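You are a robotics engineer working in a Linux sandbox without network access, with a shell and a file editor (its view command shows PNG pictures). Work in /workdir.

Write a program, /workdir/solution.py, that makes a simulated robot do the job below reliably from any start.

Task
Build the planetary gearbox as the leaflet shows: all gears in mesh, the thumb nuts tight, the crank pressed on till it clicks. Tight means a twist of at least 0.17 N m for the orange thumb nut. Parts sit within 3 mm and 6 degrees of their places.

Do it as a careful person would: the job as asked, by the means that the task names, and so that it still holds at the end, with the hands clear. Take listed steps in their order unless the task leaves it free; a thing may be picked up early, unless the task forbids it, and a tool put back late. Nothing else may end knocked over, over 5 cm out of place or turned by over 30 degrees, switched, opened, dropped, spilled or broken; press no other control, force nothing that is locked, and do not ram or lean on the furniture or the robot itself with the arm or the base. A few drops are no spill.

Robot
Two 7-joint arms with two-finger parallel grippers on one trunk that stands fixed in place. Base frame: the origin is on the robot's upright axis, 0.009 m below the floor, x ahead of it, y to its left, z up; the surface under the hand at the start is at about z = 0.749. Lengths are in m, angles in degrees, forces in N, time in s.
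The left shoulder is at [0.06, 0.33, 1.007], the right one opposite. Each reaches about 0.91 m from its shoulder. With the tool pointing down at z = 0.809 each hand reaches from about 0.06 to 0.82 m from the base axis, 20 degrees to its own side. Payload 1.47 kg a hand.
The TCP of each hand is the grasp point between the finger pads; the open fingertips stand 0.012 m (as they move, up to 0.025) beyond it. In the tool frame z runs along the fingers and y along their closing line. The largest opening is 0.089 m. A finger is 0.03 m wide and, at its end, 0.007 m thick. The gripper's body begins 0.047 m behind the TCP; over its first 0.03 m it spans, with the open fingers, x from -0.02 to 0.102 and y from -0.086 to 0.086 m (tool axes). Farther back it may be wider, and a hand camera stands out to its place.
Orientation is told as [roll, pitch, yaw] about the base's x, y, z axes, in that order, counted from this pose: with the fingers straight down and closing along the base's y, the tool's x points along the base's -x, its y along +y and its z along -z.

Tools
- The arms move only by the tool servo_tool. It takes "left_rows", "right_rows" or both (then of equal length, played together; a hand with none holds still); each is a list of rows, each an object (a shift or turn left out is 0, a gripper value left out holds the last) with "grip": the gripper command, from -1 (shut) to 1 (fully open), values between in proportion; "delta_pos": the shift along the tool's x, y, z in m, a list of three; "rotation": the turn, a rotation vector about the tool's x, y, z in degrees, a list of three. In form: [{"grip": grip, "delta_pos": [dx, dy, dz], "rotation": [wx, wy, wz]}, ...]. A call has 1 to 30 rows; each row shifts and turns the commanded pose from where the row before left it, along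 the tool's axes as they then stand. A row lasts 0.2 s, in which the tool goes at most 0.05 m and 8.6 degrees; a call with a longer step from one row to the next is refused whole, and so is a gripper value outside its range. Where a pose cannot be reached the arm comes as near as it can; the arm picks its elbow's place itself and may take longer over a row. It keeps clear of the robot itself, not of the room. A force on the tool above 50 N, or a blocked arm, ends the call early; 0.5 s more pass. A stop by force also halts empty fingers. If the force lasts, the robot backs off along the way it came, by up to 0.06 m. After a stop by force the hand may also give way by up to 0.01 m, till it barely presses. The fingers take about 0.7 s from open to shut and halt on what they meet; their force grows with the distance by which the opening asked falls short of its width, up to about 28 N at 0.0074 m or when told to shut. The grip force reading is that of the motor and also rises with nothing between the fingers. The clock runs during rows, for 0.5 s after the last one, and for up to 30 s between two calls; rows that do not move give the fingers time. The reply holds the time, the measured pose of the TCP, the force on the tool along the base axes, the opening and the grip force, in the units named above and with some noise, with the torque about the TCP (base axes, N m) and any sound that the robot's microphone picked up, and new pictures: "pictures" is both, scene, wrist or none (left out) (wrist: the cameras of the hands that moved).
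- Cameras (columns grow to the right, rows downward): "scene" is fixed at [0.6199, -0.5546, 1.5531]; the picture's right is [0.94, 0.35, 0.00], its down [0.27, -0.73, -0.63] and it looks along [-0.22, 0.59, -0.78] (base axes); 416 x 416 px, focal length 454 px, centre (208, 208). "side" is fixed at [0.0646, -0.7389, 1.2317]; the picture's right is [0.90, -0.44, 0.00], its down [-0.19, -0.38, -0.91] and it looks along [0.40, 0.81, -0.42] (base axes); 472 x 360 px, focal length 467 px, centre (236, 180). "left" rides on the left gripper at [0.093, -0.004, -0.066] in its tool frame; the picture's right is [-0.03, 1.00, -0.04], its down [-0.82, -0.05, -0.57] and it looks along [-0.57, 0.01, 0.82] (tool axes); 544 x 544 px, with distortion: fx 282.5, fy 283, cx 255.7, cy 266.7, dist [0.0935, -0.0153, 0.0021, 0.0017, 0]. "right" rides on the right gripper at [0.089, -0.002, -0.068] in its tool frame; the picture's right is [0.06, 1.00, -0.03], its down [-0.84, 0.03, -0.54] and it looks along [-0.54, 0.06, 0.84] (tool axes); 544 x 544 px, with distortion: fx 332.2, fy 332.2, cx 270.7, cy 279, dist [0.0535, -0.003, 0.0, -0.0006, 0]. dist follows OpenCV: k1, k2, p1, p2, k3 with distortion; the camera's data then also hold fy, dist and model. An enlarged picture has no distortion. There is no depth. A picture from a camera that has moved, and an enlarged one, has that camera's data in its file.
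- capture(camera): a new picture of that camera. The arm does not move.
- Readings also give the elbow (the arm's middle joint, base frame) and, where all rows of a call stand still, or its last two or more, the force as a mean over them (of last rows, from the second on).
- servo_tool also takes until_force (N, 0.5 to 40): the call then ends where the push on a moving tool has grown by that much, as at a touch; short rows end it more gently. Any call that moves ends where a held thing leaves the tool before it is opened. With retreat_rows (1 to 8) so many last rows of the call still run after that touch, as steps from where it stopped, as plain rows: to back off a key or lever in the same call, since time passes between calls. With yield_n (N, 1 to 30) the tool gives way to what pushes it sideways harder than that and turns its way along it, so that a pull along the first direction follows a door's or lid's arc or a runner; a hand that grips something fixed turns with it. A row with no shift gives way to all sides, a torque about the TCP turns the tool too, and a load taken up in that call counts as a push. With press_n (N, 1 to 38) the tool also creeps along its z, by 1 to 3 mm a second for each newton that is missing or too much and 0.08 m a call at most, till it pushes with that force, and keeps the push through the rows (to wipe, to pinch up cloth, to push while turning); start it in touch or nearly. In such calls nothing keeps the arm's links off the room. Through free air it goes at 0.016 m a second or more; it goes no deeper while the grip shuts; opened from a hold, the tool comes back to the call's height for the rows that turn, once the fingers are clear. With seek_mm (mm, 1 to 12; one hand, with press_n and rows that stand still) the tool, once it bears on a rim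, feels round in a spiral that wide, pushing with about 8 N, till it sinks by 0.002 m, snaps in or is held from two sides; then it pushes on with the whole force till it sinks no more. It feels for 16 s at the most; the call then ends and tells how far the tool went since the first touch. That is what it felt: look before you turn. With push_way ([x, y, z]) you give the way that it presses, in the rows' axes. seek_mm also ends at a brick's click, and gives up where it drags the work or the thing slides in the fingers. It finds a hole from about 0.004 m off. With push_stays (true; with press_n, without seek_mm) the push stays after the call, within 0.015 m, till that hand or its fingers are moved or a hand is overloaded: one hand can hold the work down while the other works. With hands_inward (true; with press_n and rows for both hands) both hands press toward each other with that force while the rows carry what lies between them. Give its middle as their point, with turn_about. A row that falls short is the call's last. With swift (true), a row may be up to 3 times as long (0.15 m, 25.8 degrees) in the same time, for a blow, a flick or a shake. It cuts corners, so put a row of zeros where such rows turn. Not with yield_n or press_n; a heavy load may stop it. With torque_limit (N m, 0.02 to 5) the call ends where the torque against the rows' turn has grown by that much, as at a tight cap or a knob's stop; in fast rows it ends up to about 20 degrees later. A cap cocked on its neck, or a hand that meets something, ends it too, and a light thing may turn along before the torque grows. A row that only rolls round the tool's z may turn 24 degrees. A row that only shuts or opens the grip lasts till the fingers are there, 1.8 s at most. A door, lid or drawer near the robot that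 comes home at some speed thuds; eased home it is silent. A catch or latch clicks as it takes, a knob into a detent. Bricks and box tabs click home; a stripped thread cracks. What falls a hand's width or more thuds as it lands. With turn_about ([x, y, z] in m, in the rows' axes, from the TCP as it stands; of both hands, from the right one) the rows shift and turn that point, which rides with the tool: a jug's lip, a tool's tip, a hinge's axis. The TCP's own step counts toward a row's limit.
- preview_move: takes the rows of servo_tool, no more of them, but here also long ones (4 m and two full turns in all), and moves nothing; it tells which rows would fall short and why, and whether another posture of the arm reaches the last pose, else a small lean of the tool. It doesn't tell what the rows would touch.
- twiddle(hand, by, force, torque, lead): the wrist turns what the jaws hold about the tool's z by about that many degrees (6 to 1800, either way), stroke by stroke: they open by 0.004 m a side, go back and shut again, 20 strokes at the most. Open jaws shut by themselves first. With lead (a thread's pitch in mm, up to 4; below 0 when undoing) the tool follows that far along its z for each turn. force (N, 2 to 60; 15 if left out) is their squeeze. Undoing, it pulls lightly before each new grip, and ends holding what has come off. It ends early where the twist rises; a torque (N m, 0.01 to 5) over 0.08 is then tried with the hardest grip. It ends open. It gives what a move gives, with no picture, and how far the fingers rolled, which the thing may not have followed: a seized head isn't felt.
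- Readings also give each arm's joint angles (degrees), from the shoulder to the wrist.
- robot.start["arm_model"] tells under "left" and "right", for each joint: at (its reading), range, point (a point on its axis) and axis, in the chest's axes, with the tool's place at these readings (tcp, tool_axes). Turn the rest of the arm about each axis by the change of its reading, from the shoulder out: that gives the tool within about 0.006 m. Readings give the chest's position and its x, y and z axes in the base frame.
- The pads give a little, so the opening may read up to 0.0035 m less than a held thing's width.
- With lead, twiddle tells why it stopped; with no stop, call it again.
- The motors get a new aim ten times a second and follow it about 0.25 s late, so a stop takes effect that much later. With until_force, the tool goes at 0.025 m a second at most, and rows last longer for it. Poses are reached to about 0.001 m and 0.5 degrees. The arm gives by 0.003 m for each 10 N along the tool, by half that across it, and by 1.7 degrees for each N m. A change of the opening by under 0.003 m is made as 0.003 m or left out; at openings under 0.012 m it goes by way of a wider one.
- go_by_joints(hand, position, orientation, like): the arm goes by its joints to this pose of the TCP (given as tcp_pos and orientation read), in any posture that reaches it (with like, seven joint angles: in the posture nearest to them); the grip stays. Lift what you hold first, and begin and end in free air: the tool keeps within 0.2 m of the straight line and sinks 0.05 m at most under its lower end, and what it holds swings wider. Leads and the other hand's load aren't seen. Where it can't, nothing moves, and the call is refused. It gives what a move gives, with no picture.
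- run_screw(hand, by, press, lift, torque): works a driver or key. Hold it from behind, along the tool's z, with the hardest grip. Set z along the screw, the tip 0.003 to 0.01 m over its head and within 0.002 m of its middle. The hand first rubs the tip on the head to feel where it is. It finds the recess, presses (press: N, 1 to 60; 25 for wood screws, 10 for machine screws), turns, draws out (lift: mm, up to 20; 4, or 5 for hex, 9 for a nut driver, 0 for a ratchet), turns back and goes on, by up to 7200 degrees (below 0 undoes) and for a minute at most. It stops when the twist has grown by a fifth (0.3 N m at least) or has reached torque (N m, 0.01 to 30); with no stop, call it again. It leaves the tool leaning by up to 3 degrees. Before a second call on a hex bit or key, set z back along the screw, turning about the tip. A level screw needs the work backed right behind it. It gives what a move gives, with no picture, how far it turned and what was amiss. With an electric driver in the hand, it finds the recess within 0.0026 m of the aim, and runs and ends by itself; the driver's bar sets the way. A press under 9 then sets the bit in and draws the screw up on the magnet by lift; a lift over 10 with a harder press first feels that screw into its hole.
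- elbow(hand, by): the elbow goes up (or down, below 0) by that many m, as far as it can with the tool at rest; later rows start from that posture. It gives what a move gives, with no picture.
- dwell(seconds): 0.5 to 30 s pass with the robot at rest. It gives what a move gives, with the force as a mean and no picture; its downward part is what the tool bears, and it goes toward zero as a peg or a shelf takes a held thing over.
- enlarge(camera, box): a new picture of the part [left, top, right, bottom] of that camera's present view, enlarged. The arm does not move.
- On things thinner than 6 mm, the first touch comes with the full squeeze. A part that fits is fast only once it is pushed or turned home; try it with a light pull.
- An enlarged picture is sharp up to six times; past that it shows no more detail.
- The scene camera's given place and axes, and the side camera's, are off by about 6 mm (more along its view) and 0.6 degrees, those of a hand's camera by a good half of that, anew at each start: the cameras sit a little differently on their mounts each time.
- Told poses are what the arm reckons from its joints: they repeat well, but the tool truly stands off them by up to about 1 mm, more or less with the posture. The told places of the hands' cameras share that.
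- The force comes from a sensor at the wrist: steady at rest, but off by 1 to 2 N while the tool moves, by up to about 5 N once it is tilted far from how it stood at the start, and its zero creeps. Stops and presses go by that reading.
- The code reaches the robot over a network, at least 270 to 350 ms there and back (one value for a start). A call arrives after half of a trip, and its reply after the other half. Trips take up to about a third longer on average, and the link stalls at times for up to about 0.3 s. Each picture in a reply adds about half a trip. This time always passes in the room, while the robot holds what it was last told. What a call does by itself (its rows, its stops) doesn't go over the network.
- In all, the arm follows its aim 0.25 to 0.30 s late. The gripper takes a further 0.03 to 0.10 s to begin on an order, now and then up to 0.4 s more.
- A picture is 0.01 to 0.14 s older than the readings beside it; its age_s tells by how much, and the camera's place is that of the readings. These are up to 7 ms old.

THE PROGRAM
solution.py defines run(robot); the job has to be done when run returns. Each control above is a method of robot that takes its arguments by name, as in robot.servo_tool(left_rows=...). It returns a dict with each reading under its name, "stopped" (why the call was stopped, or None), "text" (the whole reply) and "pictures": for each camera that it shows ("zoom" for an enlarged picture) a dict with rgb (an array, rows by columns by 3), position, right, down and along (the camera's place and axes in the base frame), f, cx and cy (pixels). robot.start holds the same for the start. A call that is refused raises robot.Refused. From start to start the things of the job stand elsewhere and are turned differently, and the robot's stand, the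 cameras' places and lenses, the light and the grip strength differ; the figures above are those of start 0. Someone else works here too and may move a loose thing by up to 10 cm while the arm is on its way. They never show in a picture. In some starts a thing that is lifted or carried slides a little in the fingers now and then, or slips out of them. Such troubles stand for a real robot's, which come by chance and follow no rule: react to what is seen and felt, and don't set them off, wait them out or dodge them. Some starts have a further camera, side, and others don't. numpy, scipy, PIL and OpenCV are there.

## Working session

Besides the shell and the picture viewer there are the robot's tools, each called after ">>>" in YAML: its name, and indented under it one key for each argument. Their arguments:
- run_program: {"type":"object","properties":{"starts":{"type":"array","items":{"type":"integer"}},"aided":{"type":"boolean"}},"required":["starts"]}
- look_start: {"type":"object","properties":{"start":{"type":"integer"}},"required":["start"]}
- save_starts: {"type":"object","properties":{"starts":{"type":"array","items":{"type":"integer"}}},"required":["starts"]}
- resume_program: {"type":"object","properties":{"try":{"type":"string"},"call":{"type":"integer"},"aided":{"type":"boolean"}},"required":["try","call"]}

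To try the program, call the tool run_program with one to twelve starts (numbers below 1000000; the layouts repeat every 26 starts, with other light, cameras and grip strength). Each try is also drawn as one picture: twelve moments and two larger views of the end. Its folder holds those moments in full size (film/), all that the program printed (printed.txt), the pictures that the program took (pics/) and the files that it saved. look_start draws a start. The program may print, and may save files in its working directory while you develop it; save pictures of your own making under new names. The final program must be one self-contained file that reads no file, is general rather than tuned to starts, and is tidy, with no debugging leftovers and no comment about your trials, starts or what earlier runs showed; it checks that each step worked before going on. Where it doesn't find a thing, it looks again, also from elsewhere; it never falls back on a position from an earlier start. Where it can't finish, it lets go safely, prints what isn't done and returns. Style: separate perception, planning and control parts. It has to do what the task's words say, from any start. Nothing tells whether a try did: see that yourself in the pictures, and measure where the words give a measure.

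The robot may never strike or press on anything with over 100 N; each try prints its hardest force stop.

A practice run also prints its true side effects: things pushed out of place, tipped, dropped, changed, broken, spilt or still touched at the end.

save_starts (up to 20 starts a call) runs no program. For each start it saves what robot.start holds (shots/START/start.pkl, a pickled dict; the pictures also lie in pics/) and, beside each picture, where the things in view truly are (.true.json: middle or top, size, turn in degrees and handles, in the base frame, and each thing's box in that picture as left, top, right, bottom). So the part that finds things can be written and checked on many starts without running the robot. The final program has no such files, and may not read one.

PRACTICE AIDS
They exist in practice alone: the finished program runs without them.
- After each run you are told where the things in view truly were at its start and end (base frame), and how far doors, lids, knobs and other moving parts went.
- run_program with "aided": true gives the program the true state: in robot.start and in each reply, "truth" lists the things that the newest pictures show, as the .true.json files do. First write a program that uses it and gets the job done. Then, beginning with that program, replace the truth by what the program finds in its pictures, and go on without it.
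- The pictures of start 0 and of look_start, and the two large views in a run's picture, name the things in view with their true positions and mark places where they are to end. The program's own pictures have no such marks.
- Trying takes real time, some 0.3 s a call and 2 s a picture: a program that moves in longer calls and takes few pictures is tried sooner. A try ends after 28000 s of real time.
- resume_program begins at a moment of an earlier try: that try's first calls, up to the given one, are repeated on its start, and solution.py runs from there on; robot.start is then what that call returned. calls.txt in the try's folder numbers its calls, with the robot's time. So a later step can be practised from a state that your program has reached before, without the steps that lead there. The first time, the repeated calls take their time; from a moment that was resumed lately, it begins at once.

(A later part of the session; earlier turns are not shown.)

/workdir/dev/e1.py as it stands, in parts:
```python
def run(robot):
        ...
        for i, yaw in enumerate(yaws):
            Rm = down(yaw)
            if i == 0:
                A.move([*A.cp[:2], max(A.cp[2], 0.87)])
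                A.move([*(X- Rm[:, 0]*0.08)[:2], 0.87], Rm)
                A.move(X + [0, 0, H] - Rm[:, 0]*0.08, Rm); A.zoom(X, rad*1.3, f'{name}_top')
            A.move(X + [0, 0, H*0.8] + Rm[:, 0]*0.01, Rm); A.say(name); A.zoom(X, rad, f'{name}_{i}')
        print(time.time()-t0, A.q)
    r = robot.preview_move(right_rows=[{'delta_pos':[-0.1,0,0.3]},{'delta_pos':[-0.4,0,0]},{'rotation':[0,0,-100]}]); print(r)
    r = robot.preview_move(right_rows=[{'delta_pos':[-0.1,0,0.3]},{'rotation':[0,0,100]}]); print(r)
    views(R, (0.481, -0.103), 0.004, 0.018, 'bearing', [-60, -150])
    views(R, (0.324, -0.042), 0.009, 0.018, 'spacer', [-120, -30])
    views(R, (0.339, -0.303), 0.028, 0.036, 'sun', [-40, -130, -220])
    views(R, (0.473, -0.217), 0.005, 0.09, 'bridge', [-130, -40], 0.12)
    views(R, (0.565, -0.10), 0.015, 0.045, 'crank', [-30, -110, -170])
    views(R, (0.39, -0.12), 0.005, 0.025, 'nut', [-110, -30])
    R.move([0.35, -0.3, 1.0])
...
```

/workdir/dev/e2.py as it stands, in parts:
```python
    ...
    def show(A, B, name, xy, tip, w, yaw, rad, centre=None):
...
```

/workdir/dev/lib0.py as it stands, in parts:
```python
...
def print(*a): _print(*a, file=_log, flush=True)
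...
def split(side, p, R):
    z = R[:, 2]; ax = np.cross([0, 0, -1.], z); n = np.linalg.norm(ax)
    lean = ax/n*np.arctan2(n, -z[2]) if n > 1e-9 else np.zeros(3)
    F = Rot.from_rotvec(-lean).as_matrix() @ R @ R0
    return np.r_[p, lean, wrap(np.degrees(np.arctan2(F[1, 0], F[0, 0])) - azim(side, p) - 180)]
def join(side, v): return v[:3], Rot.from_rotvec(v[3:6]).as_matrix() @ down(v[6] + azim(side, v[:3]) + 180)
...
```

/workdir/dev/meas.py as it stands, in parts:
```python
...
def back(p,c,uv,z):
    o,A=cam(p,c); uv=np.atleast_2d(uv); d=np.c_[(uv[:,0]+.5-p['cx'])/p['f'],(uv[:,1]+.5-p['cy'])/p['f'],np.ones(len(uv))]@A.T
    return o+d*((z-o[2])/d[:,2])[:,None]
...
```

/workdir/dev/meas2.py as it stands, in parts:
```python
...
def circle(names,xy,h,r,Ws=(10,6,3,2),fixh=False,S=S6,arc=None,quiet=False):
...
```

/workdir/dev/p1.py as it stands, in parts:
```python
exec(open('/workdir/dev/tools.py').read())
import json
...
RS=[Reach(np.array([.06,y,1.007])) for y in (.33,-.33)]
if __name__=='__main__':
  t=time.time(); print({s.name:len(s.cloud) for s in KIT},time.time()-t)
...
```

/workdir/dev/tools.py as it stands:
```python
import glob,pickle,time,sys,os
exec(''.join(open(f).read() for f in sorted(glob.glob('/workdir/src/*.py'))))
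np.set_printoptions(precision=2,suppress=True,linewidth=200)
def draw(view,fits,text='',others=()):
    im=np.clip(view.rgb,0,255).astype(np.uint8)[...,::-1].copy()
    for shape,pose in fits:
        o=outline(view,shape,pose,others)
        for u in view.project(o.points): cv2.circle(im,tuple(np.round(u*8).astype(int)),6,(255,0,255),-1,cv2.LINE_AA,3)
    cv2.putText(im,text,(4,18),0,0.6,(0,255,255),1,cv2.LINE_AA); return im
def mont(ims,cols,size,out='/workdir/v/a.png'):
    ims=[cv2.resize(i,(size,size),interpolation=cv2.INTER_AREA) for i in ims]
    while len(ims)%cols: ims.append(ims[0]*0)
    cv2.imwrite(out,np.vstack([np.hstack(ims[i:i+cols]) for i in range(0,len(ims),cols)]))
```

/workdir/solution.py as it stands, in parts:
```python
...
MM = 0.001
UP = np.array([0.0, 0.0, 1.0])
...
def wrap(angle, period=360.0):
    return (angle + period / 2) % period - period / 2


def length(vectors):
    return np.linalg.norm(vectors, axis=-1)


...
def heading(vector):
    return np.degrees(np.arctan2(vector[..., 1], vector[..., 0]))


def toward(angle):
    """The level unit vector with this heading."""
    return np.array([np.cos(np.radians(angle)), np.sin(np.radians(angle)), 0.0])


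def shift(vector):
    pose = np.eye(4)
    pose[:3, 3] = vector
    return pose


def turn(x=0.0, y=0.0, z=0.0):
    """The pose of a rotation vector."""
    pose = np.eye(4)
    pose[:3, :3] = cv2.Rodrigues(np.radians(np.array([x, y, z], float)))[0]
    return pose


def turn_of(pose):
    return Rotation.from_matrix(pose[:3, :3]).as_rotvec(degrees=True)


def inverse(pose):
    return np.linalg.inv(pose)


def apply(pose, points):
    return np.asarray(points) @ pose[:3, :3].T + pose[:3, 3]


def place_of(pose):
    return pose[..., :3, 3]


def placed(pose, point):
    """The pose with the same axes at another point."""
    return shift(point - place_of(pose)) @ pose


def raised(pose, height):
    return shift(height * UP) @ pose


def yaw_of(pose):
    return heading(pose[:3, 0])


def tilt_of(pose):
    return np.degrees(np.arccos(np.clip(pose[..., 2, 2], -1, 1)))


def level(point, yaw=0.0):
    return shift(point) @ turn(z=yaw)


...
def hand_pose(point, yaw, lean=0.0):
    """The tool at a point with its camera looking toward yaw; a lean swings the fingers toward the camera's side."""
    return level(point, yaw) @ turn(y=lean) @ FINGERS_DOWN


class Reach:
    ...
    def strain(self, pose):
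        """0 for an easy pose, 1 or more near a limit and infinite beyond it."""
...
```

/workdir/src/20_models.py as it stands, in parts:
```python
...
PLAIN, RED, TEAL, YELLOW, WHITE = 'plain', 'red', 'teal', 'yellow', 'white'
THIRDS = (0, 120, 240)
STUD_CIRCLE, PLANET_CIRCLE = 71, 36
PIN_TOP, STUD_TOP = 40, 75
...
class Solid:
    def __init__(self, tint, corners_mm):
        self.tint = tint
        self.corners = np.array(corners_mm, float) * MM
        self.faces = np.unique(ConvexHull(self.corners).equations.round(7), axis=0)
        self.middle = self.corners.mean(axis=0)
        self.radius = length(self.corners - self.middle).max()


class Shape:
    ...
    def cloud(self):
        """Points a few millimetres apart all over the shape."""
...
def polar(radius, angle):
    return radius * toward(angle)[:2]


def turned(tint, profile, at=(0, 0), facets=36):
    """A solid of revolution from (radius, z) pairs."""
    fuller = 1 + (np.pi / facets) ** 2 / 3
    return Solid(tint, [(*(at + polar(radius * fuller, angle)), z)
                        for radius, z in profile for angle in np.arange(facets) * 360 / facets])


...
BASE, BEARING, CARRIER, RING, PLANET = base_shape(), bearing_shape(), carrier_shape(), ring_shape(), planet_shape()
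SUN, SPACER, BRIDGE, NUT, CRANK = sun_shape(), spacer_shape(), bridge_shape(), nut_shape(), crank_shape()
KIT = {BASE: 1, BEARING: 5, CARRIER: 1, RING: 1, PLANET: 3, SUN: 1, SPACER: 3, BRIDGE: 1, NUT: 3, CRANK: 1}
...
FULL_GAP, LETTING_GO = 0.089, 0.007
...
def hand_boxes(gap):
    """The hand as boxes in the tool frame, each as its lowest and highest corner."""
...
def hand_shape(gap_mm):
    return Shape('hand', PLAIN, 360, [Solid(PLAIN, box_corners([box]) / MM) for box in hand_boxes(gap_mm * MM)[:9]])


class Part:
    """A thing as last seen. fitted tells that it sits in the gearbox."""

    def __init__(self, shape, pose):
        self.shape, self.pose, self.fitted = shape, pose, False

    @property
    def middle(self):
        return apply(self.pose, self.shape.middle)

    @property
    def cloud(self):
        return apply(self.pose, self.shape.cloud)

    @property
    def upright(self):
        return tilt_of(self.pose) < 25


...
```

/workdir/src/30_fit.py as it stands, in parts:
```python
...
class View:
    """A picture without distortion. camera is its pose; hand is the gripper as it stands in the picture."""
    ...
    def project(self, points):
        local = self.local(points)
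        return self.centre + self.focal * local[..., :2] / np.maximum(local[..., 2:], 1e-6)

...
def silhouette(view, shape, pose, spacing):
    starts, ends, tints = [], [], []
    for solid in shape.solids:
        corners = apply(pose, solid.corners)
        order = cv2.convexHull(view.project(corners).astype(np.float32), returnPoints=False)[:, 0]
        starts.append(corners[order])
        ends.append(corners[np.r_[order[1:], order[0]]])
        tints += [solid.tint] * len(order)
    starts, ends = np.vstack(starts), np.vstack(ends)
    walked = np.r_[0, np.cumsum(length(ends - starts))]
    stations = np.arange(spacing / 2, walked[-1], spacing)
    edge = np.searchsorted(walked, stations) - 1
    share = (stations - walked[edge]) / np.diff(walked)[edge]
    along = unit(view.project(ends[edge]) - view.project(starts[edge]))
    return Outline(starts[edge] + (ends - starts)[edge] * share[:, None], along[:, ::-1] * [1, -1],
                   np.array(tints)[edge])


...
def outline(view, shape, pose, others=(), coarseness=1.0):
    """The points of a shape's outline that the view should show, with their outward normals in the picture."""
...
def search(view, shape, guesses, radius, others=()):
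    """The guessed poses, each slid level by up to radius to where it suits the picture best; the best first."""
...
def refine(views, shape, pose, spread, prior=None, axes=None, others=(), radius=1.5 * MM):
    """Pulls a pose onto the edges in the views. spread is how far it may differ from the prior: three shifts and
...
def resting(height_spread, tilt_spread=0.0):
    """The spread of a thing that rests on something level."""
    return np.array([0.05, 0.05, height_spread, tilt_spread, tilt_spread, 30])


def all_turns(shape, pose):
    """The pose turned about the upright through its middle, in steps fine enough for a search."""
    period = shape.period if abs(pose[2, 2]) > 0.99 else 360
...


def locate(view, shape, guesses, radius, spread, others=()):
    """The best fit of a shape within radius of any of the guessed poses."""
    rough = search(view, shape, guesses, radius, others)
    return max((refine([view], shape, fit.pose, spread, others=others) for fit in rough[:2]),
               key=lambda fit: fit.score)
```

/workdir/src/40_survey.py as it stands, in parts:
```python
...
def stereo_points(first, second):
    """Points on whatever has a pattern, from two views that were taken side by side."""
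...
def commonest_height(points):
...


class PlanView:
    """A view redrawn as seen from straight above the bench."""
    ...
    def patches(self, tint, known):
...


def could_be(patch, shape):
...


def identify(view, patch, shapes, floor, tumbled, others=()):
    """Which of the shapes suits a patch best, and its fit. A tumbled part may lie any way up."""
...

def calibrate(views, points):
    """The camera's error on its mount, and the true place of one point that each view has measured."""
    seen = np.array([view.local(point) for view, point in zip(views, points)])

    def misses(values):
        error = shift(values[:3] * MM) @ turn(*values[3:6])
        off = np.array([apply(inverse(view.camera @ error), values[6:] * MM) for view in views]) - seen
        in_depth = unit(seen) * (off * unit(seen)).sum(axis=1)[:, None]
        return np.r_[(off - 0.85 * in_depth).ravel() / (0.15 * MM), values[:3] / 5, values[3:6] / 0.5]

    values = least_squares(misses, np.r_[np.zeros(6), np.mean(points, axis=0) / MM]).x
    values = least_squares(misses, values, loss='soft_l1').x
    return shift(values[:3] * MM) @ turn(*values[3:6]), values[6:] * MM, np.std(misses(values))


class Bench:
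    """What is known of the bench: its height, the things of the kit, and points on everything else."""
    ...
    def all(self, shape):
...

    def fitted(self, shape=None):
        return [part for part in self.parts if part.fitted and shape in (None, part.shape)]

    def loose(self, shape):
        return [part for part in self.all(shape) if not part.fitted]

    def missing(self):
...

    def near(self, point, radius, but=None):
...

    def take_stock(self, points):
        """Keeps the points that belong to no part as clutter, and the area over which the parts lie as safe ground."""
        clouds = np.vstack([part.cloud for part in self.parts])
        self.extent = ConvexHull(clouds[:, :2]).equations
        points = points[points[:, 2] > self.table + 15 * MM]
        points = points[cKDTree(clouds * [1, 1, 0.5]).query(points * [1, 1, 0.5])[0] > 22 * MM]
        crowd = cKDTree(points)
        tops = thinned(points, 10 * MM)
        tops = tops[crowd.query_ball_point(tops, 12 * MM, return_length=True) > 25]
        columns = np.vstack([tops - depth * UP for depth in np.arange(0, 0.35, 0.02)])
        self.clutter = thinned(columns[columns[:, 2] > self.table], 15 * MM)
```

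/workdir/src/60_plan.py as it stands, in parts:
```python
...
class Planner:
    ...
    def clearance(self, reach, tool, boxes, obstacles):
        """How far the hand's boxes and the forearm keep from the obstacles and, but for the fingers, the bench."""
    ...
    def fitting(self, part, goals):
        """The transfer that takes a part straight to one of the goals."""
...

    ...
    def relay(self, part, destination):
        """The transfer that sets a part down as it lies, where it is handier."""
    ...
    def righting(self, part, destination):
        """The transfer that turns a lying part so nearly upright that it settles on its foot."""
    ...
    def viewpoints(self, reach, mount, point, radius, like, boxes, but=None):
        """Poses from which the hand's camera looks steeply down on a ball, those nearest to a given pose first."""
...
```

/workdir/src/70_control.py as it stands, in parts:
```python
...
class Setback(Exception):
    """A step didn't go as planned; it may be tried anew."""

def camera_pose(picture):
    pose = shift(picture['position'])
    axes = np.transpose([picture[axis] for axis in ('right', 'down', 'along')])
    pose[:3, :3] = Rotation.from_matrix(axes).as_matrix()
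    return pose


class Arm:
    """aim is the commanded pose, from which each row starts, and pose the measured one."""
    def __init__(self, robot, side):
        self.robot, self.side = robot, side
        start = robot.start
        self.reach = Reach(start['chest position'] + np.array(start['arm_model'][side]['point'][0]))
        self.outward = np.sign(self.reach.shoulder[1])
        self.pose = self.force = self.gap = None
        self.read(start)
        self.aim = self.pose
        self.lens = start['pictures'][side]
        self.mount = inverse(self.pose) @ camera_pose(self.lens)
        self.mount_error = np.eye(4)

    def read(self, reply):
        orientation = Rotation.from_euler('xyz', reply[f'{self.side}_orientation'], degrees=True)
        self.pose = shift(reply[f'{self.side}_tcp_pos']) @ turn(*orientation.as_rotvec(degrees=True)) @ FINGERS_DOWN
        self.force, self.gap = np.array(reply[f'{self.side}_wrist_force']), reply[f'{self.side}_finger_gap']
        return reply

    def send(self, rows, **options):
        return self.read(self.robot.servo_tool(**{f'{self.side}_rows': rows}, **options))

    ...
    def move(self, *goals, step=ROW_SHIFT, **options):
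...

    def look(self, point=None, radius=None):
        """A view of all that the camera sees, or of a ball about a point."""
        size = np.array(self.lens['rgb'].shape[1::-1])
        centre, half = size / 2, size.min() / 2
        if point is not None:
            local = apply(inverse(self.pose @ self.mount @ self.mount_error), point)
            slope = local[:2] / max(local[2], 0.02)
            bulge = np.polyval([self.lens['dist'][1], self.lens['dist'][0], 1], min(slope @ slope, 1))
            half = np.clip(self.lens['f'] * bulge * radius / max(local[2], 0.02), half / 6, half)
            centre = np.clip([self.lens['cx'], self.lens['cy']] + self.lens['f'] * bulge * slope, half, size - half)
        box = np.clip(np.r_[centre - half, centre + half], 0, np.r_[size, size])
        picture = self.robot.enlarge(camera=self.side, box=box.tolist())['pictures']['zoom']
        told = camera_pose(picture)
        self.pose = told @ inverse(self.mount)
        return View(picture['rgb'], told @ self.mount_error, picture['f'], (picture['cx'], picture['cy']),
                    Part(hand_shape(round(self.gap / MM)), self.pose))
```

```bash
cd /workdir && python3 - <<'EOF'
def rep(a,b):
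    global s
    assert s.count(a)==1,a
    s=s.replace(a,b)
s=open('src/20_models.py').read()
rep('''    """A thing as last seen. fitted tells that it sits in the gearbox."""

    def __init__(self, shape, pose):
        self.shape, self.pose, self.fitted = shape, pose, False
''','''    """A thing as last seen. Once it is built in, host is the thing that it rides on."""

    def __init__(self, shape, pose):
        self.shape, self.pose, self.host = shape, pose, None
''')
open('src/20_models.py','w').write(s)
s=open('src/40_survey.py').read()
rep("if part.fitted and shape in (None, part.shape)]","if part.host and part.shape is shape]")
rep("def fitted(self, shape=None)","def fitted(self, shape)")
rep("if not part.fitted]","if not part.host]")
rep('''    def take_stock''','''    def put(self, part, pose):
        """Gives a part a new pose, and with it all that rides on it."""
        for rider in self.parts:
            if rider.host is part:
                self.put(rider, pose @ inverse(part.pose) @ rider.pose)
        part.pose = pose

    def take_stock''')
open('src/40_survey.py','w').write(s)
s=open('src/70_control.py').read()
rep('''        self.mount_error = np.eye(4)
''','''        self.mount_error = np.eye(4)
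        self.table = None
        self.load = None
''')
rep('''def camera_pose(''','''Load = namedtuple('Load', 'part held width')  # held is the part's pose in the tool frame


def camera_pose(''')
rep('''    def look(self''','''    def lower(self, goal, force, step=2.5 * MM):
        """Goes straight down to a pose, or till something pushes back. Tells whether it got there."""
        arrived = self.move(goal, step=step, until_force=force)
        if not arrived:
            self.aim = raised(goal, self.pose[2, 3] - goal[2, 3])
        return arrived

    def open_to(self, gap):
        if abs(gap - self.gap) > 2 * MM or self.load:
            self.send([{'grip': float(min(2 * gap / FULL_GAP - 1, 1))}])
        self.load = None

    def shut(self):
        self.send([{'grip': -1.0}])

    def boxes(self):
        """The hand and what it holds as boxes in the tool frame."""
        boxes = hand_boxes(round(self.gap, 3))
        if self.load:
            corners = apply(self.load.held, self.load.part.shape.corners)
            boxes = np.concatenate([boxes, [[corners.min(axis=0), corners.max(axis=0)]]])
        return boxes

    def look(self''')
open('src/70_control.py','w').write(s)
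EOF
cat > src/65_leaflet.py <<'EOF'
# ----------------------------------------------------------------------------------------------------------------
# Planning: the leaflet
# ----------------------------------------------------------------------------------------------------------------

class Seat:
    """Where a part goes: over a point of its host, at a height above the bench, by way of a pin that ends at entry.
    guide is the thing with that pin, and yaw a function that tells how the part has to be turned."""

    def __init__(self, bench, shape, host, at, height, entry, guide=None, yaw=None):
        self.bench, self.shape, self.host, self.at = bench, shape, host, np.r_[at, 0] * MM
        self.height, self.entry, self.guide = height * MM, entry * MM, guide or host
        self.yaw = yaw or (lambda seat: yaw_of(host.pose))

    @property
    def point(self):
        return np.r_[apply(self.host.pose, self.at)[:2], self.bench.table + self.height]

    def goals(self):
        return [level(self.point, self.yaw(self) + angle) for angle in range(0, 360, self.shape.period % 360 or 15)]

    def goal_like(self, pose):
        if self.shape.period % 360 == 0:
            return level(self.point, yaw_of(pose))
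        return min(self.goals(), key=lambda goal: abs(wrap(yaw_of(goal) - yaw_of(pose))))


def planet_yaw(seat):
    """The turn that puts a planet's tooth into a gap of the ring, which has three times as many."""
    ring = seat.bench.fitted(RING)[0].pose
    direction = heading(seat.point - place_of(ring))
    return direction + 3 * (yaw_of(ring) - direction)


def sun_yaw(seat):
    """The turn that gives the sun a gap for each planet's nearest tooth."""
    yaws = [15 + 2 * heading(planet.middle - seat.point) - yaw_of(planet.pose) for planet in seat.bench.fitted(PLANET)]
    return heading(sum(toward(12 * yaw) for yaw in yaws)) / 12


def leaflet(bench):
    """The seats in the leaflet's order."""
    base, centre = bench.base, (0, 0)
    pins, studs = ([polar(radius, angle) for angle in THIRDS] for radius in (PLANET_CIRCLE, STUD_CIRCLE))
    yield Seat(bench, BEARING, base, centre, 13, PIN_TOP)
    yield Seat(bench, CARRIER, base, centre, 14, PIN_TOP, bench.fitted(BEARING)[0])
    carrier = bench.fitted(CARRIER)[0]
    yield from (Seat(bench, BEARING, carrier, pin, 23.4, 33) for pin in pins)
    yield Seat(bench, RING, base, centre, 13, STUD_TOP)
    for bearing in [bearing for bearing in bench.fitted(BEARING) if bearing.host is carrier]:
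        yield Seat(bench, PLANET, bearing, centre, 24, 37, yaw=planet_yaw)
    yield Seat(bench, SUN, base, centre, 23.4, 50, carrier, sun_yaw)
    sun = bench.fitted(SUN)[0]
    yield from (Seat(bench, SPACER, base, stud, 37, STUD_TOP) for stud in studs)
    yield Seat(bench, BRIDGE, base, centre, 55, 80)
    yield Seat(bench, BEARING, sun, centre, 57.2, 80)
    yield from (Seat(bench, NUT, base, stud, 64.2, STUD_TOP) for stud in studs)
    yield Seat(bench, CRANK, sun, centre, 70, 80)


EOF
cat > src/80_job.py <<'EOF'
# ----------------------------------------------------------------------------------------------------------------
# The job
# ----------------------------------------------------------------------------------------------------------------

SURE = 0.55  # the score from which a fit is believed
SURVEY_HEIGHT = 1.12


class Crew:
    """The two arms, of which one works while the other waits at its side, and their ways of looking."""

    def __init__(self, robot):
        self.bench = Bench()
        self.arms = [Arm(robot, side) for side in ('left', 'right')]
        self.planner = Planner(self.bench, [arm.reach for arm in self.arms])
        self.arm = None

    def park(self, arm):
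        rest = hand_pose([0.3, 0.5 * arm.outward, SURVEY_HEIGHT], 150 * arm.outward)
        self.go_aloft(arm, rest)

    def go_aloft(self, arm, pose):
        """Takes an arm to a pose above everything, drawing it in as it rises."""
        start = raised(arm.aim, np.clip(SURVEY_HEIGHT - 0.22 - arm.aim[2, 3], 0, None))
        overreach = max(0.0, arm.reach.distance(place_of(start)) - 0.6) * toward(arm.reach.bearing(place_of(start)))
        arm.move(start, shift(-overreach) @ raised(start, SURVEY_HEIGHT - start[2, 3]), pose)

    def call(self, reach):
        """Makes the arm with this reach the working one."""
        arm = next(arm for arm in self.arms if arm.reach is reach)
        if self.arm not in (None, arm):
            self.park(self.arm)
        if arm.table is not None:
            self.bench.set_table(arm.table)
        self.arm = arm
        return arm

    def go(self, pose):
        arm = self.arm
        route = self.planner.route(arm.reach, arm.aim, pose, arm.boxes(), arm.load and arm.load.part)
        if not arm.move(*route):
            self.fail(pose, 'the arm stopped on its way')

    def fail(self, pose, reason):
        self.planner.failures.append((self.arm.reach, pose))
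        raise Setback(reason)

    def go_to_look(self, point, radius, like):
        arm = self.arm
        poses = self.planner.viewpoints(arm.reach, arm.mount, point, radius, like, arm.boxes(),
                                        arm.load and arm.load.part)
        pose = next(poses, None)
        if pose is None:
            self.fail(like, 'no place to look from')
        self.go(pose)

    def stations(self):
        return [(arm, hand_pose([x, y * arm.outward, SURVEY_HEIGHT], 180, lean)) for arm in self.arms
                for x, y, lean in ((0.4, 0.13, 20), (0.62, 0.13, 35), (0.62, 0.4, 35), (0.4, 0.4, 20))]

    def scan(self, view, is_mine, tumbled):
        """Looks closely at each patch in a view that may be a missing part. Gives the parts found with their views."""
        bench, found = self.bench, []
        plan = PlanView(view, bench.table)
        for tint in (PLAIN, TEAL, YELLOW, RED, WHITE):
            if not any(shape.tint == tint for shape in bench.missing()):
                continue
            for patch in sorted(plan.patches(tint, bench.parts), key=lambda patch: -patch.radius):
                shapes = [shape for shape in bench.missing() if could_be(patch, shape)]
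                if shapes and is_mine(patch):
                    close = self.arm.look(patch.middle, 1.25 * patch.radius + 0.025)
                    shape, fit = identify(close, patch, shapes, bench.table, tumbled, bench.near(patch.middle, 0.1))
                    if fit.score > SURE and not any(length(part.middle - apply(fit.pose, shape.middle)) < 12 * MM
                                                    for part in bench.parts):
                        bench.parts.append(Part(shape, fit.pose))
                        found.append((self.arm, bench.parts[-1], close))
        return found

    def survey(self):
        """Finds the kit and the clutter, and then how the cameras sit on the hands."""
        bench, stations, clouds, found = self.bench, self.stations(), [], []
        eyes = np.array([place_of(pose @ arm.mount) for arm, pose in stations])
        for arm in self.arms:
            self.park(arm)
        for (arm, pose), eye in zip(stations, eyes):
            self.call(arm.reach)
            views = []
            for side in (-0.025, 0.025):
                self.go_aloft(arm, shift(side * (pose @ arm.mount)[:3, 0]) @ pose)
                views.append(arm.look())
            points = stereo_points(*views)
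            clouds.append((arm, views[0], points))
            if bench.table is None:
                bench.table = commonest_height(points) - 5 * MM

            def is_mine(patch):
                heights = points[length((points - patch.middle)[:, :2]) < patch.radius + 0.01, 2] - bench.table
                return (length(eye - patch.middle) < length(eyes - patch.middle).min() + 0.03
                        and len(heights) > 5 and np.median(heights) < 0.04)

            found += self.scan(views[1], is_mine, False)
        for arm in self.arms[::-1]:
            self.calibrate(self.call(arm.reach))
        self.call(self.arm.reach)
        for arm, part, view in found:
            view.camera = view.camera @ arm.mount_error
            guess = raised(part.pose, bench.table - part.cloud[:, 2].min())
            fit = locate(view, part.shape, [guess], 15 * MM, resting(0.5 * MM, 0 if part.upright else 5))
            part.pose = fit.pose if fit.score > SURE else guess
        bench.take_stock(np.vstack([apply(view.camera @ arm.mount_error @ inverse(view.camera), points)
                                    for arm, view, points in clouds]))

    def calibrate(self, arm):
        """Finds how the camera sits on the hand, and the bench's height, by looking at a bearing from all sides."""
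        bench, obstacles = self.bench, self.planner.obstacles()
        for mark in sorted(bench.all(BEARING), key=lambda part: abs(arm.reach.distance(part.middle) - 0.45)
                           + length(part.middle - bench.base.middle) / 2):
            views, points, guess = [], [], mark.pose
            for twist, lean, slant, distance in ((-130, 0, 28, 0.21), (-65, 0, 14, 0.19), (0, 25, 35, 0.21),
                                                 (0, 0, 25, 0.3), (0, -20, 22, 0.2), (65, 0, 42, 0.24),
                                                 (130, 0, 14, 0.19), (130, 0, 40, 0.23)):
                tool = hand_pose(0, arm.reach.bearing(mark.middle) + 180 + twist, lean)
                sight = place_of(arm.mount) + distance * turn(y=-slant)[:3, 2]
                tool = placed(tool, mark.middle - apply(tool, sight))
                if arm.reach.strain(tool) == np.inf or self.planner.clearance(arm.reach, tool, arm.boxes(), obstacles) < 0.012:
                    continue
                self.go(tool)
                view = arm.look(place_of(guess), 0.03)
                fit = locate(view, BEARING, [guess], 16 * MM, resting(0.02))
                if fit.score > SURE:
                    views.append(view)
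                    points.append(place_of(fit.pose))
            if len(views) >= 6:
                arm.mount_error, place, scatter = calibrate(views, points)
                arm.table = place[2]
                return
        raise Setback('no calibration')

    def refit(self, view, part, radius, turns=False, spread=None):
        """Fits a part anew near where it was, and moves it there if it is found. Tells whether it was."""
        guesses = all_turns(part.shape, part.pose) if turns else [part.pose]
        spread = resting(0.3 * MM, 0 if part.upright else 3) if spread is None else spread
        load = [Part(self.arm.load.part.shape, self.arm.pose @ self.arm.load.held)] if self.arm.load else []
        others = [other for other in self.bench.near(part.middle, 0.1, part)
                  if not (self.arm.load and other is self.arm.load.part)]
        fit = locate(view, part.shape, guesses, radius, spread, others + load)
        if fit.score > SURE - 0.1:
            self.bench.put(part, like(part.shape, fit.pose, part.pose))
        return fit.score > SURE - 0.1


class Builder(Crew):
    def pick(self, part, transfer):
        arm = self.call(transfer.reach)
        before = part.pose
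        self.go_to_look(part.middle, part.shape.radius + 12 * MM, part.pose @ transfer.grasp.tool)
        arm.open_to(transfer.opening)
        view = arm.look(part.middle, part.shape.radius + 12 * MM)
        if not (self.refit(view, part, 8 * MM, part.shape.period == 30) or self.refit(view, part, 15 * MM, True)):
            self.bench.parts.remove(part)
            raise Setback(f'the {part.shape.name} is not where it was')
        tool = part.pose @ transfer.grasp.tool
        self.go(raised(tool, part.cloud[:, 2].max() - tool[2, 3] + 0.04))
        if not arm.lower(tool, 4, step=5 * MM) and arm.pose[2, 3] > tool[2, 3] + 1.5 * MM:
            self.fail(tool, 'the fingers met something')
        arm.shut()
        if abs(arm.gap - transfer.grasp.width) > 2.5 * MM:
            arm.open_to(transfer.opening)
            self.fail(tool, f'the {part.shape.name} is not between the fingers as planned')
        held = inverse(transfer.grasp.tool)
        held = shift(place_of(inverse(arm.pose) @ tool) * [1, 0, 1]) @ held
        arm.load = Load(part, held, arm.gap)

    def check_load(self):
        arm = self.arm
        part, held, width = arm.load
        if abs(arm.gap - width) > 3 * MM:
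            raise Setback(f'the {part.shape.name} has left the fingers')
        view = arm.look(apply(arm.pose @ held, part.shape.middle), part.shape.radius + 8 * MM)
        expected = arm.pose @ held
        spread = np.array([0.6 * MM, 0.6 * MM, 0.4 * MM, 0.5, 0.5, 4])
        fit = refine([view], part.shape, expected, spread, axes=arm.pose[:3, :3], others=self.bench.near(place_of(expected), 0.2, part))
        if fit.score > SURE - 0.1:
            arm.load = arm.load._replace(held=inverse(arm.pose) @ fit.pose)

    def let_go(self):
        arm = self.arm
        part, held, width = arm.load
        part.pose = arm.pose @ held
        arm.open_to(width + LETTING_GO)

    def set_down(self, goal):
        arm = self.arm
        self.go(raised(goal @ inverse(arm.load.held), 0.03))
        self.check_load()
        arm.lower(raised(goal @ inverse(arm.load.held), -0.5 * MM), 3)
        part = arm.load.part
        self.let_go()
        if part.upright:
            part.pose = level([*place_of(part.pose)[:2], self.bench.table], yaw_of(part.pose))

    def find_seat(self, seat, like):
        arm, bench = self.arm, self.bench
        middle = place_of(bench.base.pose) + 0.025 * UP
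        self.go_to_look(middle, 0.095, like)
        view = arm.look(middle, 0.1)
        if not self.refit(view, bench.base, 8 * MM):
            raise Setback('the base is not where it was')
        if not bench.fitted(SUN):
            for shape in (RING, CARRIER, PLANET):
                for part in bench.fitted(shape):
                    self.refit(view, part, 2 * MM, shape is PLANET)
        if seat.shape.footprint < 0.06:
            point = np.r_[seat.point[:2], bench.table + (seat.entry + seat.height) / 2]
            self.refit(arm.look(point, 0.025), seat.guide, 1.5 * MM, spread=np.array([1 * MM, 1 * MM, 0, 0, 0, 0]))

    def insert(self, seat, goal):
        arm = self.arm
        self.find_seat(seat, goal @ inverse(arm.load.held))
        self.check_load()
        tool = seat.goal_like(goal) @ inverse(arm.load.held)
        over = raised(tool, seat.entry - seat.height + 5 * MM)
        self.go(raised(tool, (STUD_TOP + 22) * MM - seat.height))
        arm.lower(over, 5, step=5 * MM)
        arm.lower(raised(tool, -2 * MM), 6, step=2 * MM)

    def check_seated(self, part, seat):
        arm = self.arm
        views = [arm.look(part.middle, part.shape.radius + 10 * MM)]
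        self.go_to_look(part.middle, part.shape.radius + 10 * MM, arm.aim)
        views.append(arm.look(part.middle, part.shape.radius + 10 * MM))
        others = self.bench.near(part.middle, 0.1, part)
        guess = search(views[1], part.shape, [part.pose], 2 * MM, others)[0].pose
        fit = refine(views, part.shape, guess, resting(0.01, 5), others=others, radius=2.5 * MM)
        part.pose, part.host = fit.pose, seat.host

    def build_in(self, seat):
        for _ in range(5):
            parts = sorted(self.bench.loose(seat.shape), key=lambda part: length(part.middle - seat.point))
            plans = [(part, self.planner.fitting(part, seat.goals())) for part in parts]
            plans = [plan for plan in plans if plan[1]]
            if not plans:
                part = parts[0]
                transfer = (not part.upright and self.planner.righting(part, seat.point)) or self.planner.relay(part, seat.point)
                self.pick(part, transfer)
                self.set_down(transfer.goal)
                continue
            part, transfer = min(plans, key=lambda plan: plan[1].cost + 0.3 * (plan[1].reach is not self.arm.reach))
            self.pick(part, transfer)
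            self.insert(seat, transfer.goal)
            self.let_go()
            self.check_seated(part, seat)
            return


def run(robot):
    builder = Builder(robot)
    builder.survey()
    for seat in leaflet(builder.bench):
        builder.build_in(seat)
EOF
python3 - <<'EOF'
def rep(a,b):
    global s
    assert s.count(a)==1,a
    s=s.replace(a,b)
s=open('/workdir/src/40_survey.py').read()
rep('''    def take_stock''','''    def set_table(self, height):
        for part in self.parts:
            part.pose = raised(part.pose, height - self.table)
        self.table = height

    def take_stock''')
open('/workdir/src/40_survey.py','w').write(s)
s=open('/workdir/src/30_fit.py').read()
rep('''def locate(''','''def like(shape, pose, earlier):
    """Of the poses in which the shape looks the same, the one nearest to an earlier pose."""
    turned_by = yaw_of(inverse(earlier) @ pose)
    return pose @ turn(z=(wrap(turned_by, shape.period) if shape.period else 0) - turned_by)


def locate(''')
open('/workdir/src/30_fit.py','w').write(s)
EOF
cat > dev/hook.py <<'EOF'


# ======== development hook ========
import pickle, time, os, sys, traceback, builtins, base64, zlib
np.set_printoptions(precision=1, suppress=True, linewidth=220)
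_log = open('log.txt', 'w'); _S = dict(calls=0, clock=0, views=0, job=None, t0=time.time(), seat=0)
def log(*a): builtins.print('%d/%.0f' % (_S['calls'], _S['clock']), *a, file=_log, flush=True)
def P_(p): return '(%.1f %.1f %.1f y%.1f t%.1f)' % (*(place_of(p)[:2] * 1e3), (p[2, 3] - (_S['job'].bench.table or 0)) * 1e3, yaw_of(p), min(tilt_of(p), 180 - tilt_of(p)))
def wrap_robot(robot):
    for name in ('servo_tool', 'enlarge', 'capture', 'twiddle', 'dwell', 'preview_move', 'go_by_joints', 'elbow'):
        def make(name, f):
            def g(**k):
                r = f(**k); _S['calls'] += 1; _S['clock'] = r.get('clock', _S['clock'])
                if name == 'enlarge': _S['pic'] = r['pictures']['zoom']; _S['truth'] = r.get('truth'); return r
                side = k.get('hand') or ('left' if 'left_rows' in k else 'right')
                extra = [l for l in r['text'].split('\n') if l and not l.startswith(('left_', 'right_', 'chest', 'clock')) and 'joints allow' not in l]
                extra = [l.replace('the force on the tool changed by as much as was asked; the commanded pose now lies on the row\'s line, as far along as the tool got', 'TOUCH') for l in extra]
                if side + '_tcp_pos' in r:
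                    log('    ', name[:5], side[0], len(k.get(side + '_rows', [])), {a: b for a, b in k.items() if 'rows' not in a and a != 'hand'} or '',
                        (np.array(r[side + '_tcp_pos']) - [0, 0, _S['job'].bench.table or 0]) * 1e3, np.array(r[side + '_orientation']), 'F', np.array(r[side + '_wrist_force']), 'T%.2f' % r[side + '_wrist_torque'][2], 'gap%.1f' % (r[side + '_finger_gap'] * 1e3), *extra)
                return r
            return g
        setattr(robot, name, make(name, getattr(robot, name)))
def traced(owner, name, show=None, before=None):
    f = getattr(owner, name) if owner else globals()[name]
    def g(*a, **k):
        if before: before(*a, **k)
        r = f(*a, **k)
        if show: show(r, *a, **k)
        return r
    if owner: setattr(owner, name, g)
    else: globals()[name] = g
_fits = open('fits.pkl', 'wb')
def _looked(v, arm, *a, **k):
    _S['views'] += 1; v.id = _S['calls']
    pickle.dump(('view', v.id, dict(jpg=cv2.imencode('.jpg', _S['pic']['rgb'][..., ::-1], [1, 95, cv2.IMWRITE_JPEG_SAMPLING_FACTOR, 0x111111])[1], camera=v.camera, focal=v.focal, centre=v.centre + .5, tool=arm.pose, gap=arm.gap, side=arm.side, truth=_S['truth'], table=_S['job'].bench.table)), _fits); _fits.flush()
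def _refined(r, views, shape, pose, spread, prior=None, axes=None, others=(), radius=None):
    if sys._getframe(2).f_code.co_name in ('<genexpr>', 'locate') and _S.get('in_locate'): return
    _note(r, views, shape, pose, others)
def _note(r, views, shape, pose, others):
    log('  fit', [v.id for v in views], shape.name, P_(r.pose), 'd', (place_of(r.pose) - place_of(pose)) * 1e3, 'dy%.1f' % wrap(yaw_of(r.pose) - yaw_of(pose), shape.period or 1e-3), 's%.2f' % r.score)
    pickle.dump(('fit', [v.id for v in views], dict(shape=shape.name, pose=r.pose, guess=pose, score=r.score, cameras=[v.camera for v in views], others=[(o.shape.name, o.pose) for o in others])), _fits); _fits.flush()
def _located(r, view, shape, guesses, radius, spread, others=()):
    _S['in_locate'] = False; _note(r, [view], shape, guesses[0], others)
traced(Arm, 'look', _looked); traced(None, 'refine', _refined); traced(None, 'locate', _located, lambda *a, **k: _S.update(in_locate=True))
traced(None, 'calibrate', lambda r, v, p: log('CAL', len(v), place_of(r[0]) * 1e3, np.round(turn_of(r[0]), 2).tolist(), np.round(r[1] * 1e3, 2).tolist(), 'scatter %.2f' % r[2]))
def _desc(x):
    if isinstance(x, Part): return x.shape.name + P_(x.pose)
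    if isinstance(x, Seat): return 'seat:' + x.shape.name + str((x.point - [0, 0, x.bench.table]) * 1e3)
    if isinstance(x, Transfer): return 'T(%s c%.1f open%.0f goal%s)' % ('L' if x.reach.shoulder[1] > 0 else 'R', x.cost, x.opening * 1e3, P_(x.goal))
    if isinstance(x, np.ndarray) and x.shape == (4, 4): return P_(x)
    return x.name if isinstance(x, Shape) else '%.4f' % x if isinstance(x, float) else str(x)[:40]
for _c in Builder.__mro__[:-1]:
    for _n, _f in list(vars(_c).items()):
        if callable(_f) and _n not in ('__init__', 'go', 'go_aloft', 'refit', 'stations', 'call', 'go_to_look', 'fail', 'neighbours'):
            traced(_c, _n, None, lambda self, *a, _n=_n, **k: log(_n.upper(), *map(_desc, a)))
Setback.__init__ = lambda self, *a: (log('SETBACK', *a), Exception.__init__(self, *a))[1]
def _dump(job):
    b = job.bench
    return dict(table=b.table, clutter=b.clutter.astype(np.float16), extent=b.extent, parts=[(p.shape.name, p.pose, b.parts.index(p.host) if p.host else None) for p in b.parts],
                arms=[(a.mount, a.mount_error, a.table, a.aim, a.load and (b.parts.index(a.load.part), a.load.held, a.load.width)) for a in job.arms], arm=job.arms.index(job.arm), seat=_S['seat'], start=_S['start'])
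def checkpoint(job, *a):
    job.arm.robot.dwell(seconds=0.5)
    pickle.dump(('state', _S['calls'], _dump(job)), _fits); _fits.flush(); log('CHECKPOINT', _S['calls'], 'seat', _S['seat'], 'wall %.0f' % (time.time() - _S['t0']))
def _restore(job, d):
    b = job.bench; by = {s.name: s for s in KIT}
    b.table, b.clutter, b.extent = d['table'], d['clutter'].astype(float), d['extent']; b.parts = [Part(by[n], p) for n, p, h in d['parts']]
    for p, (n, _, h) in zip(b.parts, d['parts']): p.host = None if h is None else b.parts[h]
    for a, v in zip(job.arms, d['arms']):
        a.mount, a.mount_error, a.table, a.aim, l = v; a.load = l and Load(b.parts[l[0]], *l[1:])
    job.arm = job.arms[d['arm']]
_init = Builder.__init__
def _init2(self, robot): _S['job'] = self; _init(self, robot)
Builder.__init__ = _init2
_build = Builder.build_in
def _build2(self, seat):
    if not (STATE and _S['seat'] < _S['state']['seat']):
        checkpoint(self)
        if _S['seat'] >= STOP: raise SystemExit
        (globals().get('experiment') or _build)(self, seat)
    _S['seat'] += 1
Builder.build_in = _build2
_run = run
def run(robot):
    wrap_robot(robot)
    if STATE:
        d = _S['state'] = pickle.loads(zlib.decompress(base64.b64decode(STATE))); _S['calls'] = d['calls']
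        pics = {k: dict(p, rgb=np.zeros((544, 544, 3), np.uint8)) for k, p in d['start']['pictures'].items()}
        robot.start = {**d['start'], **robot.start, 'pictures': pics}
        Builder.survey = lambda self: _restore(self, d)
    _S['start'] = dict(robot.start, pictures={k: dict(p, rgb=None) for k, p in robot.start['pictures'].items()}, truth=None, text='')
    try: _run(robot)
    except SystemExit: pass
    except Exception: log(traceback.format_exc()); builtins.print('CRASH', traceback.format_exc()[-300:])
    log('END wall %.0f' % (time.time() - _S['t0']))
EOF
cat > dev/mk.py <<'EOF'
"""mk.py [final] [stop=N] [from=runs/X:CALL] [exp=file]"""
import sys,glob,pickle,base64,zlib
o=dict(a.split('=') if '=' in a else (a,1) for a in sys.argv[1:])
s=''.join(open(f).read() for f in sorted(glob.glob('/workdir/src/*.py')))
if 'final' not in o:
    st=None
    if 'from' in o:
        d,c=o['from'].split(':'); f=open('/workdir/runs/'+d+'/fits.pkl','rb')
        while True:
            k,i,v=pickle.load(f)
            if k=='state' and i==int(c): st=base64.b64encode(zlib.compress(pickle.dumps(dict(v,calls=i)))).decode(); break
    s+='\nSTOP = %s\nSTATE = %r\n'%(o.get('stop',99),st)+open('/workdir/dev/hook.py').read()
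    if 'exp' in o: s+=open(o['exp']).read()
compile(s,'solution.py','exec'); open('/workdir/solution.py','w').write(s)
EOF
cat > dev/show.py <<'EOF'
"""show.py RUN id id ... : overlays of the best fit per shape"""
exec(open('/workdir/dev/tools.py').read())
BY={s.name:s for s in KIT}
def load_run(run):
    f=open(glob.glob('/workdir/runs/%s/fits.pkl'%run)[0],'rb'); V,F,S={},[],{}
    while True:
        try: k,i,v=pickle.load(f)
        except Exception: return V,F,S
        if k=='view': V[i]=v
        elif k=='fit': F.append((i,v))
        else: S[i]=v
def mkview(v,cam=None): return View(cv2.imdecode(v['jpg'],1)[...,::-1],v['camera'] if cam is None else cam,v['focal'],v['centre'],Part(hand_shape(round(v['gap']*1e3)),v['tool']))
def oth(f): return [Part(BY[n],p) for n,p in f['others']]
def picture(V,F,i,tag=''):
    fs=[(f,f['cameras'][ids.index(i)]) for ids,f in F if i in ids]
    fs=[x for x in fs if x[0]['score']>.45] or sorted(fs,key=lambda x:x[0]['score'])[-1:]
    v=mkview(V[i]); im=cv2.imdecode(V[i]['jpg'],1)
    for f,c in fs:
        v.camera=c
        for u in v.project(outline(v,BY[f['shape']],f['pose'],oth(f),1.5).points): cv2.circle(im,tuple(np.round(u*8).astype(int)),5,(255,0,255),-1,cv2.LINE_AA,3)
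    return cv2.putText(im,tag+'%d '%i+' '.join('%s%.0f'%(f['shape'][:3],f['score']*100) for f,c in fs),(4,20),0,.7,(0,255,255),2,cv2.LINE_AA)
if __name__=='__main__':
    ims=[]
    for a in sys.argv[1:]:
        if 'start' in a: V,F,S=load_run(a); continue
        lo,hi=(a.split('-')*2)[:2]; ims+=[picture(V,F,i) for i in V if int(lo)<=i<=int(hi)]
    c=min(len(ims),3 if len(ims)<=6 else 4 if len(ims)<=12 else 6); mont(ims,c,min(544,1560//c))
EOF
python3 dev/mk.py stop=2
```

```text
(no output)
```

>>> run_program:
  starts: [0]
  aided: true

```text
start 0: the program ran to its end; ended at 206 s after 130 calls; force stops 0; side effects: none; picture: runs/013_start0/film.png
truly, at the start (base frame, m): gearbox base middle [0.431, 0.039, 0.787], turned -78.0 degrees; red bearing middle [0.481, -0.103, 0.753], turned 104.0 degrees; red bearing middle [0.359, -0.085, 0.753], turned 155.0 degrees; red bearing middle [0.281, 0.07, 0.753], turned 145.0 degrees; red bearing middle [0.327, 0.186, 0.753], turned -36.0 degrees; red bearing middle [0.261, 0.213, 0.753], turned 35.0 degrees; planet carrier middle [0.552, 0.223, 0.758], turned -50.0 degrees; ring gear middle [0.371, 0.31, 0.761], turned -157.0 degrees; planet gear middle [0.557, 0.023, 0.762], turned 29.0 degrees; planet gear middle [0.593, 0.384, 0.762], turned -69.0 degrees; planet gear middle [0.446, 0.21, 0.762], turned 35.0 degrees; sun gear middle [0.339, -0.303, 0.777], turned 14.0 degrees; three-armed bridge middle [0.473, -0.217, 0.754], turned -99.0 degrees; white spacer middle [0.518, 0.326, 0.758], turned 168.0 degrees; white spacer middle [0.631, -0.175, 0.758], turned -167.0 degrees; white spacer middle [0.324, -0.042, 0.758], turned 93.0 degrees
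truly, at the end (base frame, m): gearbox base middle [0.431, 0.039, 0.787], turned -78.0 degrees; red bearing middle [0.481, -0.103, 0.753], turned 104.0 degrees; red bearing middle [0.359, -0.085, 0.753], turned 155.0 degrees; red bearing middle [0.431, 0.039, 0.79], turned 149.0 degrees; red bearing middle [0.327, 0.186, 0.753], turned -36.0 degrees; red bearing middle [0.261, 0.213, 0.753], turned 35.0 degrees; planet carrier middle [0.426, 0.031, 0.796], turned -109.0 degrees; ring gear middle [0.371, 0.31, 0.761], turned -157.0 degrees; planet gear middle [0.557, 0.023, 0.762], turned 29.0 degrees; planet gear middle [0.593, 0.384, 0.762], turned -69.0 degrees; planet gear middle [0.446, 0.21, 0.762], turned 35.0 degrees; sun gear middle [0.339, -0.303, 0.777], turned 14.0 degrees; three-armed bridge middle [0.473, -0.217, 0.754], turned -99.0 degrees; white spacer middle [0.518, 0.326, 0.758], turned 168.0 degrees; white spacer middle [0.631, -0.175, 0.758], turned -167.0 degrees; white spacer middle [0.324, -0.042, 0.758], turned 93.0 degrees
```

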